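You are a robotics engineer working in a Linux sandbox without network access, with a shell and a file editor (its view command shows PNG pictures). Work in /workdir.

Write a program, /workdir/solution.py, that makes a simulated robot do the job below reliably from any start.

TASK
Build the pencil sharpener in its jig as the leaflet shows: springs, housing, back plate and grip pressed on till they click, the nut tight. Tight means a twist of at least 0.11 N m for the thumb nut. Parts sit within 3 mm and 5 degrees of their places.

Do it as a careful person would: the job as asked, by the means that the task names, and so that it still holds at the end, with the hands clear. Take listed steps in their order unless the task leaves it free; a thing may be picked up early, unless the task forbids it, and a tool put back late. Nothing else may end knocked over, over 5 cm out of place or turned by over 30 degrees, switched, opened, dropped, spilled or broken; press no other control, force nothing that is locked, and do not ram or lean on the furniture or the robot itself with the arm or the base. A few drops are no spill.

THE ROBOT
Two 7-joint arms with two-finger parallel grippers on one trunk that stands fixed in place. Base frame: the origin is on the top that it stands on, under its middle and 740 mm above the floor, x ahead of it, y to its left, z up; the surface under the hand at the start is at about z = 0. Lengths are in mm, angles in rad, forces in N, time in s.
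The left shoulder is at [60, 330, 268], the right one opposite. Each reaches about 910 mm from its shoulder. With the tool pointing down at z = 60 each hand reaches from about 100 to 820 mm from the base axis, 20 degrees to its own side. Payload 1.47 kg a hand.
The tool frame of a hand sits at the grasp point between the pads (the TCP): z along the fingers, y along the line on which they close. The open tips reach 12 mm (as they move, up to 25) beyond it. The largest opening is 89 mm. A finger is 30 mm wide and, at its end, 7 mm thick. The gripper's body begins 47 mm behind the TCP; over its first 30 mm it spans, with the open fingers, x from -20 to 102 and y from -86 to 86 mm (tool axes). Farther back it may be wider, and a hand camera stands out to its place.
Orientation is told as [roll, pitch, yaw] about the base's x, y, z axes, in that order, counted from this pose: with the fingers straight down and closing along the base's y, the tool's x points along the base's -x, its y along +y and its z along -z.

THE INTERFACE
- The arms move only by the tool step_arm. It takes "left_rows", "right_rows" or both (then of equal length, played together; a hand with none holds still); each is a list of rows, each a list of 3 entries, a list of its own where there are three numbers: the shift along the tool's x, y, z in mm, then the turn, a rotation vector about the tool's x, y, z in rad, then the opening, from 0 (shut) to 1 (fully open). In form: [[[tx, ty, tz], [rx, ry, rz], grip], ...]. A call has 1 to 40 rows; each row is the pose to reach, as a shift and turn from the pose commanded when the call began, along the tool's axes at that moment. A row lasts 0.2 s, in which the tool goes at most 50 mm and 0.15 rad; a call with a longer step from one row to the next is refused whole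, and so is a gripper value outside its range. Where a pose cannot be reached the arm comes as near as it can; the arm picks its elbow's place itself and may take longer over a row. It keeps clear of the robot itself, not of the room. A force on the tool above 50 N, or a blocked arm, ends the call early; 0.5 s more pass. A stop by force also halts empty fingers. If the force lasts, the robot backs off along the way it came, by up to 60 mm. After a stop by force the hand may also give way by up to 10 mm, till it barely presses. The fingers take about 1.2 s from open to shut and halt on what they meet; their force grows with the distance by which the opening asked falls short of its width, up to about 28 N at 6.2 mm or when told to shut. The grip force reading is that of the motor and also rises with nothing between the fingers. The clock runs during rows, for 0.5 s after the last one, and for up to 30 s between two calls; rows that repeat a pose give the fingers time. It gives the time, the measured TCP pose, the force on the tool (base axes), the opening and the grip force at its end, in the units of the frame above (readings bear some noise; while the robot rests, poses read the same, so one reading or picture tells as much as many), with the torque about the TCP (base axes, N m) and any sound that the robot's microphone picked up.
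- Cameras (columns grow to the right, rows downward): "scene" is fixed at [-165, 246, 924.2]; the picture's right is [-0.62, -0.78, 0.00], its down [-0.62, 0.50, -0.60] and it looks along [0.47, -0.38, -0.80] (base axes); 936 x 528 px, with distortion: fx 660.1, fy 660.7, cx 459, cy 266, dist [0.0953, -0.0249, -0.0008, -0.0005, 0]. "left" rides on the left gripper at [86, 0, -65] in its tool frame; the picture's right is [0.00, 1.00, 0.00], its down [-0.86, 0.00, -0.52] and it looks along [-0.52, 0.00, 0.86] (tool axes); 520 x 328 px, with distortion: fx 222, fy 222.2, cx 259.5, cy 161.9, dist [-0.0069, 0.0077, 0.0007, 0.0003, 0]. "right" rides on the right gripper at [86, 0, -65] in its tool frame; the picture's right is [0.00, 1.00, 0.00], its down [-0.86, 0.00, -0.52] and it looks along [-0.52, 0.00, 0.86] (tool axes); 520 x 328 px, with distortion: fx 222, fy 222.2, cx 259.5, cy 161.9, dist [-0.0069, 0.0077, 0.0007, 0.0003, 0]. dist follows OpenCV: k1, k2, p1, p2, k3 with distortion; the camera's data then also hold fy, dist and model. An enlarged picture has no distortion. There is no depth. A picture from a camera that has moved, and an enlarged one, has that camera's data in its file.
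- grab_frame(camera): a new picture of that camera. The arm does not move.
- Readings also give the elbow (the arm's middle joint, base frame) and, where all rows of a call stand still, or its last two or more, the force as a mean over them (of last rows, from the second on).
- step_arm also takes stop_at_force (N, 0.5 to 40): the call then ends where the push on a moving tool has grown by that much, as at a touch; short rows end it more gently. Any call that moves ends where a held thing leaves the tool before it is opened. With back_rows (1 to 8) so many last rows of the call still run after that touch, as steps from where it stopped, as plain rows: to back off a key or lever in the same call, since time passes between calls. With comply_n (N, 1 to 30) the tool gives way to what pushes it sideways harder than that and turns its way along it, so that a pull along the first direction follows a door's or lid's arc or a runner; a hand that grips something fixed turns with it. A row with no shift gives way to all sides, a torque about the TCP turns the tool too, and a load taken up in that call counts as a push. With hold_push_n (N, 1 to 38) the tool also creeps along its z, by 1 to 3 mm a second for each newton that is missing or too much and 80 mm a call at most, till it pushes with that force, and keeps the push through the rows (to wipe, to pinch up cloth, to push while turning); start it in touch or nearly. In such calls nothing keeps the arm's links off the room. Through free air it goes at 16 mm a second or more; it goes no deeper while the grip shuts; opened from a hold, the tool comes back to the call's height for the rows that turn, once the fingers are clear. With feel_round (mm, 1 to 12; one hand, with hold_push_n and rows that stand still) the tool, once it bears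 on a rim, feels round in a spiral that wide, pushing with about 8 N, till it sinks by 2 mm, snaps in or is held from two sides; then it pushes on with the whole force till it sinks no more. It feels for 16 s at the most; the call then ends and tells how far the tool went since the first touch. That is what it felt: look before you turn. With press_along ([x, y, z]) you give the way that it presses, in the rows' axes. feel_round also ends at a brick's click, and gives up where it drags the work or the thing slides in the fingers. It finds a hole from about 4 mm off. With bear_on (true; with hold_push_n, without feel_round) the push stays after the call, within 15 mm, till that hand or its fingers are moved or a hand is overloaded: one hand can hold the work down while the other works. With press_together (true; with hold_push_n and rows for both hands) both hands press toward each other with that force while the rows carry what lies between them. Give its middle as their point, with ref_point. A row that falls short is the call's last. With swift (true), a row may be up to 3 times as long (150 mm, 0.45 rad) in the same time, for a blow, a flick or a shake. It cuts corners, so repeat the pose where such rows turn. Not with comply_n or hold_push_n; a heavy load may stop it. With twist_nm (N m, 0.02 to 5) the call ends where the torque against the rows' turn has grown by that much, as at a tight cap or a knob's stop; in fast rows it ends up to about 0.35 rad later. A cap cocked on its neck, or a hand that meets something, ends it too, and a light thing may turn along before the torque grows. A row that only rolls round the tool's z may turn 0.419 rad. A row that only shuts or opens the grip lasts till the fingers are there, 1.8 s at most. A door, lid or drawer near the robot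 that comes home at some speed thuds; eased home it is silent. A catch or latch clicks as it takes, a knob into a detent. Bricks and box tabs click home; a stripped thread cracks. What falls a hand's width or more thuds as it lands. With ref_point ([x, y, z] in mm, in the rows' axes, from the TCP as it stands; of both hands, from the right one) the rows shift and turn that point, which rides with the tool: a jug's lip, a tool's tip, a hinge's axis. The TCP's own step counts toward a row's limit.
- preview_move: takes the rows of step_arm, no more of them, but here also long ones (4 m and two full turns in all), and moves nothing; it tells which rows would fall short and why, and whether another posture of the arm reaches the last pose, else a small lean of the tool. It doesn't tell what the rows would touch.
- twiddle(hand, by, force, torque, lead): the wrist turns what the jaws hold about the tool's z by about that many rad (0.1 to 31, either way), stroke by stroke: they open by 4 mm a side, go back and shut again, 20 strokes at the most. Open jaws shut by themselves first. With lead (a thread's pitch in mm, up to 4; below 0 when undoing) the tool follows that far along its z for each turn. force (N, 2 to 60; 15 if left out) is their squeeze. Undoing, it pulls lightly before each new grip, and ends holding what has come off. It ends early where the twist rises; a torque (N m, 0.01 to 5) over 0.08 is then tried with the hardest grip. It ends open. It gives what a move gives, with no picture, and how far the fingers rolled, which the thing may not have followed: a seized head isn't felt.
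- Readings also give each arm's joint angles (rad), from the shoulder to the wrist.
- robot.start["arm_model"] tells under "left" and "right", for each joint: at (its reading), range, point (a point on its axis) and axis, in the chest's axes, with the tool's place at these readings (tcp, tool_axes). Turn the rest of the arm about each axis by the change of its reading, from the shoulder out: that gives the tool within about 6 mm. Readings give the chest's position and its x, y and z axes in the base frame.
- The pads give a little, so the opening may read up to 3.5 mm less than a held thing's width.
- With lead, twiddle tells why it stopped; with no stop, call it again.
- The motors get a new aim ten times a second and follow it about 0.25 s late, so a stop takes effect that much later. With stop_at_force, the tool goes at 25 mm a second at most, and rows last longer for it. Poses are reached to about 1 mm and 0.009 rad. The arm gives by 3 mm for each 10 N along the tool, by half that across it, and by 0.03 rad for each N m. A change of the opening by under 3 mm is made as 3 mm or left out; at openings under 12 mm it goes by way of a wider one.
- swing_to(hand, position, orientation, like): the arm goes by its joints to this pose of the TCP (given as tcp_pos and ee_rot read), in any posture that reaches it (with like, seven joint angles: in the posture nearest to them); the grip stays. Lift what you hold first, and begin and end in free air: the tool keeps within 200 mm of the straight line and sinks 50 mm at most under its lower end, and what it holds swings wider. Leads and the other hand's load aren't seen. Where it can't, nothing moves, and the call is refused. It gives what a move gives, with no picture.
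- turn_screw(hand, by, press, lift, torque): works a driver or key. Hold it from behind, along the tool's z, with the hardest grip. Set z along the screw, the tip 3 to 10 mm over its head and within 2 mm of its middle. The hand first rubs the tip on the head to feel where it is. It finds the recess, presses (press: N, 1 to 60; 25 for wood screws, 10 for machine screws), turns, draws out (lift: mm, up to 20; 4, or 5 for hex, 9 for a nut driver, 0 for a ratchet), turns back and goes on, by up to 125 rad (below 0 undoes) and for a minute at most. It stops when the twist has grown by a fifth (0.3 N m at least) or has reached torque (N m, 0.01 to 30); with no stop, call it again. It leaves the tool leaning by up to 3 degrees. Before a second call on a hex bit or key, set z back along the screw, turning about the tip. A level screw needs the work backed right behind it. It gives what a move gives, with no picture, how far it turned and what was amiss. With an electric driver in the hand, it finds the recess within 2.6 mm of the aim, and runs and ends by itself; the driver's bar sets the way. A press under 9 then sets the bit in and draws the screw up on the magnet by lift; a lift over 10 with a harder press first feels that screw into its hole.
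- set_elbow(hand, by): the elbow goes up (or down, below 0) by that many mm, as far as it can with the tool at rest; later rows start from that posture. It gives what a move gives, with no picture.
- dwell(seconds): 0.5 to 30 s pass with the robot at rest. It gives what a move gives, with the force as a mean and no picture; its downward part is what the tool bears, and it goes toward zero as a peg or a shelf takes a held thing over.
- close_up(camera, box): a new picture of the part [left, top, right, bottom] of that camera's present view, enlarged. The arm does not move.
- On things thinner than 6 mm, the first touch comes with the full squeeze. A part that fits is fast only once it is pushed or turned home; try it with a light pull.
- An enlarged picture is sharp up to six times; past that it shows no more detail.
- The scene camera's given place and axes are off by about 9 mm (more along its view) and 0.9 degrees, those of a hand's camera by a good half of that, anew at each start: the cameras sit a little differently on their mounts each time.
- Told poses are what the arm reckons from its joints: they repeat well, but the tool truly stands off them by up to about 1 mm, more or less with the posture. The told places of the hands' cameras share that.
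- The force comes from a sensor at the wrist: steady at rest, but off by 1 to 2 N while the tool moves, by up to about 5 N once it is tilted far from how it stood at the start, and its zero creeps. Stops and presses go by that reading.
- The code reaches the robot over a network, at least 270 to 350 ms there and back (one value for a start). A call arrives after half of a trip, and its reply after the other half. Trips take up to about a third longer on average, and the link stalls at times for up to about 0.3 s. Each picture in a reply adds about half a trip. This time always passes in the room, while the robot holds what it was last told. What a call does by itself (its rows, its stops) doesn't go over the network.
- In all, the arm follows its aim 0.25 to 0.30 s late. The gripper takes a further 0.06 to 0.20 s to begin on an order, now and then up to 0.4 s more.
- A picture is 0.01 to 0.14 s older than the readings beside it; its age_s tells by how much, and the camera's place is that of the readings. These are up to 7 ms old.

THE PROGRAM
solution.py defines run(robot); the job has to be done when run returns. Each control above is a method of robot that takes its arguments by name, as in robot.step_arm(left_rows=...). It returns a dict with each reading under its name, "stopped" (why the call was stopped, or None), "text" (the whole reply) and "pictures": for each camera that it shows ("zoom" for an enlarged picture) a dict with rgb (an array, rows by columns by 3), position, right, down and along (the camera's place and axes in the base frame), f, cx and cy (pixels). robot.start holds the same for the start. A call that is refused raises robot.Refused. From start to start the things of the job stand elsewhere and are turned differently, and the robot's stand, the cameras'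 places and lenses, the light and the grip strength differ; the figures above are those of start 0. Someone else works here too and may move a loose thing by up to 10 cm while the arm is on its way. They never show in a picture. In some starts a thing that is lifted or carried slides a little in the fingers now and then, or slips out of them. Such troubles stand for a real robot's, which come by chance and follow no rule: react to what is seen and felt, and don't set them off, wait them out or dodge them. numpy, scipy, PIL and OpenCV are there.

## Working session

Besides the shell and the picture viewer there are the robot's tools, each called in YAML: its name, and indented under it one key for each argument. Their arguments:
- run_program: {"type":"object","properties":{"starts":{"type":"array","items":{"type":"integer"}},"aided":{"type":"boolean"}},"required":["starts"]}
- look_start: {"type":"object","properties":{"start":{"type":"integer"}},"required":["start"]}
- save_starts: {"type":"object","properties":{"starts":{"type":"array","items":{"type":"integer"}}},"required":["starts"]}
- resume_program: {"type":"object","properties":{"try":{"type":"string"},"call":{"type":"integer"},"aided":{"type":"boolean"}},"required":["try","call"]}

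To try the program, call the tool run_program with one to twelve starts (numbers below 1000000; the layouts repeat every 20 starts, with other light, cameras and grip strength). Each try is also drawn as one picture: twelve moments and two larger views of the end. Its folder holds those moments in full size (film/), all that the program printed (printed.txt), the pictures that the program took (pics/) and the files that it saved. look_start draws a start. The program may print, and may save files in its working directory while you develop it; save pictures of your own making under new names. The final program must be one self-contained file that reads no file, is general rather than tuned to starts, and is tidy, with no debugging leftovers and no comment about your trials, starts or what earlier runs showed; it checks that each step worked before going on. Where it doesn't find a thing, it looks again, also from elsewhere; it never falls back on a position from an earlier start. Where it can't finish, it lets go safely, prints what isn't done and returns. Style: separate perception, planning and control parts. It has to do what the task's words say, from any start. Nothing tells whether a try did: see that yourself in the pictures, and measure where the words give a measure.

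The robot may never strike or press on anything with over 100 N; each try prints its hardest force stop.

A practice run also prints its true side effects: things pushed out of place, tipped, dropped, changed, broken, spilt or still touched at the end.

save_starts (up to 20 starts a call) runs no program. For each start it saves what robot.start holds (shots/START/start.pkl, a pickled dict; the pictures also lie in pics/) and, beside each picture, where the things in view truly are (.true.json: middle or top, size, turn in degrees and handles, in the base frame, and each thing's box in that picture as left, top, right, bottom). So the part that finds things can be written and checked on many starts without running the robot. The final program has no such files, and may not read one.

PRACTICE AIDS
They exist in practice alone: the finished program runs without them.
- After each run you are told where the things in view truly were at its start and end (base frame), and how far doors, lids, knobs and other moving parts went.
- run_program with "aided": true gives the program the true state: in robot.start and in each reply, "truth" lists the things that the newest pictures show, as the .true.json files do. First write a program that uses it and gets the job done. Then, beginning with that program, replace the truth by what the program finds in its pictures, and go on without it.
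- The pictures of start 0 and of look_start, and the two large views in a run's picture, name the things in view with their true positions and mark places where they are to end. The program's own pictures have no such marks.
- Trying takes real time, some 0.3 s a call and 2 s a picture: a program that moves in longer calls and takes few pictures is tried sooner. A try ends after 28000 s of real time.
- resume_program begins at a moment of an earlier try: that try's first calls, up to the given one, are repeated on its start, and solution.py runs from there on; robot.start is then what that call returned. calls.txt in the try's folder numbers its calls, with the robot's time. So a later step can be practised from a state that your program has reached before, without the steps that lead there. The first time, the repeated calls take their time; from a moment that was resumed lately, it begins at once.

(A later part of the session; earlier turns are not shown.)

```bash
cd /workdir; ls; wc -l src/*.py
```

```text
dev
log.txt
old
pics
runs
shots
solution.py
src
start0
   127 src/00_head.py
   234 src/10_shape.py
   338 src/15_parts.py
   164 src/20_view.py
    71 src/30_fit.py
   191 src/35_search.py
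    94 src/36_fallen.py
   198 src/38_world.py
   441 src/40_plan.py
   179 src/50_control.py
   468 src/60_job.py
  2505 total
```

```bash
cd /workdir; cat src/60_job.py
```

```text
# =============================================================================
# The job
# =============================================================================

class Job:
    """The right arm builds.  The left one fetches what the right can't take, and stops the crank while the nut is tightened."""

    TRIES = 10
    CLEAR_HEIGHT = 95.0
    THREAD_PITCH, NUT_TORQUE = 0.8, 0.16
    PROBES = [(0, 0)] + [(r * np.cos(a), r * np.sin(a)) for r, first in ((0.7, 0), (0.8, 0.8), (1.5, 0.4))
                         for a in first + np.array([0, 2, 1, 3]) * np.pi / 2]

    def __init__(self, robot):
        self.builder, self.helper = Arm(robot, "right"), Arm(robot, "left")
        self.world = World([self.builder.base, self.helper.base])
        self.planner = Planner(self.world, self.builder, self.helper)
        self.arm, self.load = self.helper, None
        self.todo = [("find the jig", self.find_jig), ("find the parts", self.find_parts)]
        for part in STEPS:
            self.todo.append((f"fit the {part.name}", partial(self.add, part)))
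            if part is NUT:
                self.todo += [("run the nut down", self.run_nut_down), ("tighten the nut", self.tighten_nut)]
            if part in (NUT, GRIP):
                self.todo.append(("turn the crank to its place", self.set_crank))
        self.todo.append(("take the hands away", self.withdraw))

    def run(self):
        while self.todo:
            self.persist(*self.todo[0])
            self.todo.pop(0)

    def persist(self, name, step):
        last = None
        for _ in range(self.TRIES):
            try:
                if last:
                    self.back_off()
                if isinstance(last, Unreachable):
                    with suppress(Unreachable):
                        self.travel_to_any(self.arm, self.planner.open_places(self.arm))
                return step()
            except Setback as setback:
                print(f"Setback in '{name}': {setback}.")
                last = setback
        raise Stuck(f"can't {name}")

    # ----- Getting about -----

    def use(self, arm):
        """Hands the work area over to an arm."""
        if arm is not self.arm:
            self.travel(self.arm, self.planner.parking[self.arm], 0)
            self.arm = arm

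    def travel(self, arm, goal, opening=None, beyond=()):
        """Takes a hand to a pose, feeling its way wherever it is low; it has to be able to go on to the poses beyond."""
        opening = arm.opening if opening is None else opening
        boxes, ready = (hand_boxes(width) + ([self.load.box] if self.load else []) for width in (arm.opening, opening))
        way = self.planner.route(arm, goal, boxes, ready, self.load)
        if way is None:
            raise Unreachable(f"the {arm.side} arm has no clear way")
        stride = Arm.CARRYING_SHIFT if self.load else Arm.ROW_SHIFT
        arm.go(way.rise, stride=stride)
        if way.slow:
            arm.swing(way.stops[1])
            arm.go(way.stops[2:-1], stride=stride)
        for stop in way.stops[-1 if way.slow else 1:]:
            arm.swing(stop)
        if not self.load and abs(opening - arm.opening) > 2:
            arm.open_to(opening)
        if distance(arm.aim, goal) > 1 or beyond:
            if not arm.can_follow([*way.descent, goal, *beyond]):
                raise Unreachable(f"the {arm.side} arm can't reach the place")
            path = steps_along([*way.descent, goal], 20, 0.1)
            free = [pose for pose in path if pose[2, 3] + min(box[4] for box in ready) > self.CLEAR_HEIGHT]
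            if free:
                arm.go(free[1::2] + free[-1:], stride=stride)
            if len(free) < len(path):
                arm.go(path[len(free):], stop_at_force=7)

    def travel_to_any(self, arm, goals, opening=None):
        """Goes to the first of these poses that the arm can get to, and returns it."""
        for goal in islice((goal for goal in goals if self.planner.reaches(arm, goal)), 25):
            self.planner.refused.append((arm, goal))
            with suppress(Unreachable):
                self.travel(arm, goal, opening)
                return self.planner.refused.pop()[1]
        raise Unreachable(f"the {arm.side} arm can't get to any of the places")

    def back_off(self):
        """After a setback, lifts the hand clear of the work and notes whether it has lost its part."""
        arm, load = self.arm, self.load
        if load and arm.load_width is None:
            self.world.last_seen[load.pick.part], self.load = load.pose, None
        if JIG in self.world.poses and distance_across(arm.aim, self.world.frame) < 110:
            lowest = self.load.box[4] if self.load else -finger_reach(arm.opening)
            arm.go([shifted(arm.aim, dz=max(0.0, self.world.top + 15 - arm.aim[2, 3] - lowest))], stop_at_force=12)

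    def withdraw(self):
        self.travel(self.arm, turned(self.arm.base, self.world.frame @ flat(z=Arm.LOOKOUT_HEIGHT), 0))

    # ----- Finding things -----

    def lookouts(self, near, reach, stations):
        """Looks over the table, first within reach of a place; yields the pictures from each station."""
        cells = self.world.cells()
        wanted = np.exp(-np.linalg.norm(cells[:, :2] - near[:2, 3], axis=1) / reach)
        self.use(self.builder)
        for _ in range(stations):
            self.travel_to_any(self.builder, self.planner.viewpoints(cells, wanted), 0)
            views = self.builder.panorama()
            yield views
            for view in views:
                wanted[view.sample(view.free_of(self.world.stand), cells) > 0.5] *= 0.05

    def survey(self, things, near, stations=9):
        """Looks over the table, first near a place, till the things are found."""
        world, views = self.world, []
        for fresh in self.lookouts(near, 400 if len(things) > 1 else 150, stations):
            views = views[-12:] * self.builder.calibrated + fresh
            world.review(fresh)
            for thing in world.loose() if JIG in world.poses else [JIG]:
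                if thing not in world.poses and (fit := world.seek(thing, views)).score > thing.sure:
                    world.put(thing, fit.pose)
            if all(thing in world.poses for thing in things):
                return

    def look_round(self, place):
        """Pictures of a place from three sides."""
        views = []
        for goals in self.planner.views_round(self.arm, place):
            with suppress(Unreachable):
                self.travel_to_any(self.arm, goals, 0)
                views += [self.arm.picture([130, top, 390, top + 164]) for top in (0, 76)]
        return views

    def recover(self, part):
        """Looks for a part that may have fallen: closely where it was lost, then farther off."""
        world, place = self.world, self.world.last_seen[part]
        best = world.seek_fallen(part, self.look_round(place), place)
        lookouts = self.lookouts(place, 150, 7)
        while best.score < max(part.sure, 0.6) and (views := next(lookouts, None)):
            best = best_of([best, world.seek_fallen(part, views)])
        if best.score > 0.8 * part.sure:
            world.put(part, best.pose)

    def find(self, thing):
        if thing in self.world.touched:
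            self.recover(thing)
        else:
            self.survey([thing], self.world.last_seen.get(thing, self.world.frame))
        if thing not in self.world.poses:
            raise Stuck(f"the {thing.name} is nowhere to be seen")

    def find_jig(self):
        world, arm = self.world, self.builder
        world.forget(JIG)
        self.find(JIG)
        self.planner.choose_parking(arm)
        self.travel(arm, world.frame @ flat(-20, 0, Arm.LOOKOUT_HEIGHT), 0)
        view = arm.whole_picture()
        leaflet = find_leaflet(view, world.frame)
        if leaflet.score > LEAFLET.sure:
            world.put(LEAFLET, leaflet.pose)
        self.calibrate(arm)
        if LEAFLET in world.poses:
            view.pose = view.hand @ arm.mount
            world.put(LEAFLET, find_leaflet(view, world.frame).pose)

    def calibrate(self, arm):
        """Measures how an arm's camera sits, from pictures of the jig."""
        world, views = self.world, []
        for goal in self.planner.calibration_views(arm):
            with suppress(Unreachable):
                self.travel_to_any(arm, [goal], FULL_OPENING)
                views.append(self.picture_of(JIG, 12))
        if len(views) < 3:
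            raise Setback("the jig can't be seen from enough sides")
        fit, mount = calibrate(views, world.shape(JIG), world.frame, world.around(world.frame, *world.members(JIG)), arm.mount)
        if fit.score < 0.47:
            raise Setback("the pictures of the jig don't agree")
        arm.mount, arm.calibrated = mount, True
        if arm is self.builder:
            world.put(JIG, upright(fit.pose))

    def find_parts(self):
        self.survey(self.world.loose(), self.world.frame, 6)

    def picture_of(self, thing, margin=4.0):
        return self.arm.picture_of(apply(self.world.poses[thing], self.world.shape(thing).corners), margin)

    # ----- Taking and setting down -----

    def add(self, part):
        """Brings a part into its seat.  One that isn't held as it has to be is set down in a good place and taken again."""
        for _ in range(12):
            if part in self.world.fitted:
                return self.inspect(part)
            if not self.load:
                self.take(next(filter(self.planner.hemmed_in, STEPS[STEPS.index(part) + 1:]), part))
            elif self.load.pick.part is part and self.load.ready:
                self.fit()
            else:
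                self.set_down()
        raise Setback(f"the {part.name} can't be brought to hand")

    def take(self, part):
        world, holder = self.world, self.world.holder(part)
        if holder not in world.poses:
            self.find(holder)
        try:
            pick = self.approach(part)
            for thing in dict.fromkeys([holder, part]):
                if not world.locate(thing, [self.picture_of(thing, 12)], 3 if thing is holder else 1):
                    raise Setback(f"the {thing.name} isn't where it was")
            self.grasp(pick)
        except Setback:
            world.forget(world.holder(part))
            raise

    def approach(self, part):
        """Brings a hand above a part, ready to take it; returns how."""
        world = self.world
        for _ in range(12):
            pick, pose = self.planner.pick(part), world.poses[part]
            if pick is None:
                break
            self.use(pick.arm)
            if not pick.arm.calibrated:
                self.calibrate(pick.arm)
            top = max(thing.shape.heights(world.poses[thing]).max() for thing in world.members(world.holder(part)))
            try:
                self.travel(pick.arm, pick.hover(pose, top), pick.grasp.opening, [pick.hand(pose)])
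                return pick
            except Unreachable:
                self.planner.refused.append((pick.arm, pick.hand(pose)))
        self.planner.refused.clear()
        raise Unreachable(f"there is no way to take the {part.name}")

    def grasp(self, pick):
        """From above a part: goes down round it, makes sure that it is still there, shuts the fingers and lifts it."""
        world, arm, part = self.world, pick.arm, pick.part
        hand = pick.hand(world.poses[part])
        world.touched.add(part)
        if arm.follow([drawn_back(hand, arm.aim[2, 3] - hand[2, 3]), hand], stop_at_force=6) and distance(arm.pose, hand) > 1.5:
            self.planner.bumps.append(hand)
            raise Setback(f"the fingers met something beside the {part.name}")
        if not world.locate(part, [self.picture_of(part)], 1) or distance(pick.hand(world.poses[part]), hand) > 3.5:
            raise Setback(f"the {part.name} isn't between the fingers")
        arm.open_to(0)
        views = [self.picture_of(part)]
        held = inverse(views[0].hand) @ world.poses[part] @ flat(yaw=pick.turn)
        fit, slid = world.locate_held(part, pick.grasp, held, views)
        if fit.score < World.SEEN or not -5 < arm.opening - pick.grasp.width < 2.5:
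            arm.open_to(pick.grasp.opening)
            raise Setback(f"the fingers didn't get hold of the {part.name}")
        world.lift(part)
        self.load, arm.load_width = Load(pick, fit.pose if slid else held, fit.pose), arm.opening
        arm.go([drawn_back(arm.aim, 35 + 25 * max(0.0, pick.grasp.lean))], stop_at_force=12)
        self.measure_load()

    def measure_load(self, views=None):
        load, part = self.load, self.load.pick.part
        corners = apply(load.pose, part.shape.corners)
        fit, slid = self.world.locate_held(part, load.pick.grasp, load.taken, views or [self.arm.picture_of(corners, 15)])
        if slid or fit.score < World.SEEN:
            fit, slid = self.world.locate_held(part, load.pick.grasp, load.taken, [self.arm.picture_of(corners, 50)])
        if fit.score < World.SEEN:
            load.doubt = 30.0
            raise Setback(f"the {part.name} isn't seen in the fingers")
        load.taken, load.held, load.doubt = fit.pose if slid else load.taken, fit.pose, 0.0

    def release(self, pose, gap, rise):
        """Lets the part go where it stands, and draws the fingers up."""
        pick, self.load = self.load.pick, None
        self.world.put(pick.part, pose)
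        pick.arm.open_to(pick.grasp.width + gap)
        pick.arm.go([shifted(pick.arm.aim, dz=rise)], stride=15)

    def set_down(self):
        """Lowers the part till it touches.  If it does so early, and again in another place, it hangs lower than it seems."""
        arm, load = self.arm, self.load
        with suppress(Setback):
            self.measure_load()
        above = self.travel_to_any(arm, (shifted(hand, dz=20 + load.doubt) for hand in self.planner.spots(load)))
        arm.follow([shifted(above, dz=-23 - load.doubt)], stop_at_force=4)
        if above[2, 3] - arm.pose[2, 3] < 15 and not load.bumped:
            load.bumped = True
            self.planner.bumps.append(above)
            arm.go([shifted(above, dz=20)])
            raise Setback(f"something is in the way of the {load.pick.part.name}")
        self.release(load.pick.part.shape.on_table(load.pose), 10, 35)

    # ----- Fitting -----

    def fit(self):
        world, arm, load = self.world, self.builder, self.load
        part = load.pick.part
        height, base = part.halts[0]
        target = world.target(part, base, height)
        self.travel(arm, load.hand_for(shifted(target, dz=max(height + 10, world.top + 18 - target[2, 3]))))
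        self.measure_load()
        for number, (height, base) in enumerate(part.halts):
            if number:
                self.feel_down(target, height, height + 1.5)
            target = self.line_up(height, base)
        self.feel_down(target, part.rest if part.slides_home else part.rest - 2.5, part.rest + 1.4)
        if part.clicks and not arm.press():
            load.tries += 1
            raise Setback(f"the {part.name} didn't click")
        rest = flat(z=part.rest) if part is NUT else leaning(CRANK_SAG * (part is CRANK))
        world.fitted.append(part)
        self.release(flat(*load.pose[:2, 3], target[2, 3], yaw_of(load.pose)) @ rest, 5, 45)

    def line_up(self, height, base):
        """Halts the part above its seat, measures it and what it has to meet, and brings the two in line; returns the seat."""
        world, arm, load = self.world, self.builder, self.load
        part = load.pick.part
        halt = load.hand_for(shifted(world.target(part, base, height), dz=height)) @ flat(part.peek)
        arm.follow([shifted(halt, dz=arm.aim[2, 3] - halt[2, 3]), halt], stop_at_force=5)
        if distance(arm.pose, halt) > 3:
            raise Setback(f"the {part.name} met something above its seat")
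        both = np.r_[apply(load.pose, part.shape.corners), apply(world.frame @ part.seat, part.shape.corners)]
        views = [self.picture_of(JIG), arm.picture_of(both, 2)]
        self.measure_load(views)
        if not load.ready:
            raise Setback(f"the {part.name} has slid in the fingers")
        extra = [(part.shape, views[0].hand @ load.held)]
        world.locate_jig(views, extra)
        if base is not JIG:
            world.locate_fitted(base, views, extra)
        target = world.target(part, base, height)
        arm.arrive(load.hand_for(shifted(target, dz=height)), 0.025 if height > 20 or part.turns == ROUND else 0.0)
        return target

    def feel_down(self, target, goal, enough):
        """Lowers the part towards a height above its seat; where it catches before it is low enough, it is tried a little aside."""
        arm, load = self.builder, self.load
        part = load.pick.part
        probes = [shifted(target, dx, dy) for dx, dy in self.PROBES]
        if part is CRANK:
            probes[1:1] = [target @ flat(yaw=turn) for turn in (0.14, -0.14)]
        for number, probe in enumerate(probes):
            hand = load.hand_for(probe)
            if number:
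                arm.go([shifted(arm.aim, dz=2.5)])
                arm.arrive(shifted(hand, dz=arm.pose[2, 3] - hand[2, 3]), 0.0)
            gently = part.touch < 2 and arm.aim[2, 3] - hand[2, 3] < goal + 12
            arm.follow([shifted(hand, dz=goal)], 0.4 if gently else Arm.ROW_SHIFT, stop_at_force=part.touch if gently else max(part.touch, 3))
            if arm.pose[2, 3] - hand[2, 3] < enough:
                return
        load.tries += 1
        raise Setback(f"the {part.name} catches on something")

    def inspect(self, part):
        """Looks, from several sides if need be, whether a part that was let go sits in its seat."""
        world, arm = self.world, self.builder
        for turn in (None, -1.2, 1.2):
            if turn is not None:
                self.travel(arm, turned(arm.base, flat(*world.poses[part][:2, 3], world.top + 45), turn))
            views = [self.picture_of(part, 10)]
            if part in (ROLLER, RING, HOUSING, BACK, COLLAR):
                views.append(arm.picture_of(apply(world.poses[SPINDLE], [(0, 0, 50), (0, 0, 84)]), 12))
                world.locate_fitted(SPINDLE, views, [])
            if world.seated(part, views):
                return
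        world.fitted.remove(part)
        world.forget(part)
        raise Setback(f"the {part.name} isn't in its seat")

    # ----- The nut and the crank -----

    def hand_over_nut(self, turn):
        """Brings the builder's open fingers beside the nut."""
        arm, goal = self.builder, self.planner.over_nut(turn)
        if distance(arm.aim, goal) > 8:
            self.travel(arm, shifted(goal, dz=40), 34)
            arm.go([goal], stop_at_force=6)
        else:
            arm.open_to(34)
            arm.swing(goal)

    def crank_angle(self):
        """How far the crank stands from its place, as seen from beside the nut."""
        for turn in (2.6, 0.8, -1.2):
            self.hand_over_nut(turn)
            view = self.builder.picture_of(apply(self.world.frame @ CRANK.seat, at_height(circle(0, 0, 55), 12)))
            angle = self.world.locate_crank([view])
            if angle is not None:
                return angle
        raise Setback("the crank isn't seen")

    def stroke(self, sweep):
        """Turns the nut clockwise.  The hand bears down on it meanwhile, which brakes the spindle."""
        self.hand_over_nut(2.6)
        return self.builder.roll(-sweep, hold_push_n=6, twist_nm=0.06)

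    def run_nut_down(self):
        """Turns the nut till the crank turns with it."""
        for _ in range(7):
            self.stroke(5.2)
        angle = self.crank_angle()
        for _ in range(8):
            sweep = float(np.clip(angle % (2 * np.pi), 1.5, 5.2))
            stopped, expected = self.stroke(sweep), angle - sweep
            angle = self.crank_angle()
            if stopped or abs(wrap(angle - expected)) < 0.4:
                return
        raise Setback("the nut doesn't come down on the crank")

    def set_crank(self, tolerance=0.02):
        """Turns the crank to its place by the nut."""
        for _ in range(5):
            angle = self.crank_angle()
            if abs(angle) < tolerance:
                return
            self.hand_over_nut(angle / 2)
            self.builder.roll(-angle)
        raise Setback("the crank doesn't stay in its place")

    def tighten_nut(self):
        """Twists the nut while the helper's fingers stand in the crank's way."""
        helper = self.helper
        self.set_crank(0.5)
        plan = self.planner.crank_stop()
        if plan is None:
            raise Stuck("the left hand can't get to the crank")
        (high, ready, stop), turn, angle = plan
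        self.hand_over_nut(turn)
        helper.swing(high)
        try:
            helper.go([ready, stop @ flat(z=30)])
            helper.go([stop], stop_at_force=6)
            for _ in range(12):
                self.hand_over_nut(turn)
                if "torque asked for" in (self.builder.twiddle(angle, self.THREAD_PITCH, self.NUT_TORQUE) or ""):
                    break
            else:
                raise Setback("the nut doesn't get tight")
        finally:
            helper.go([ready, high], stride=20)
            helper.swing(self.planner.parking[helper])
        self.crank_angle()
        if not self.world.seated(NUT, [self.picture_of(NUT, 10)]):
            raise Setback("the nut doesn't sit on the crank")

    # ----- Giving up -----

    def let_go(self):
        """Sets down what is held, and takes the hand away."""
        with suppress(Setback):
            self.back_off()
        with suppress(Setback):
            if self.load:
                self.set_down()
        with suppress(Setback):
            self.withdraw()


def run(robot):
    job = Job(robot)
    try:
        job.run()
        print("The sharpener is built.")
    except Stuck as reason:
        job.let_go()
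        print(f"Stopped: {reason}. Not done: {'; '.join(name for name, _ in job.todo)}.")
```

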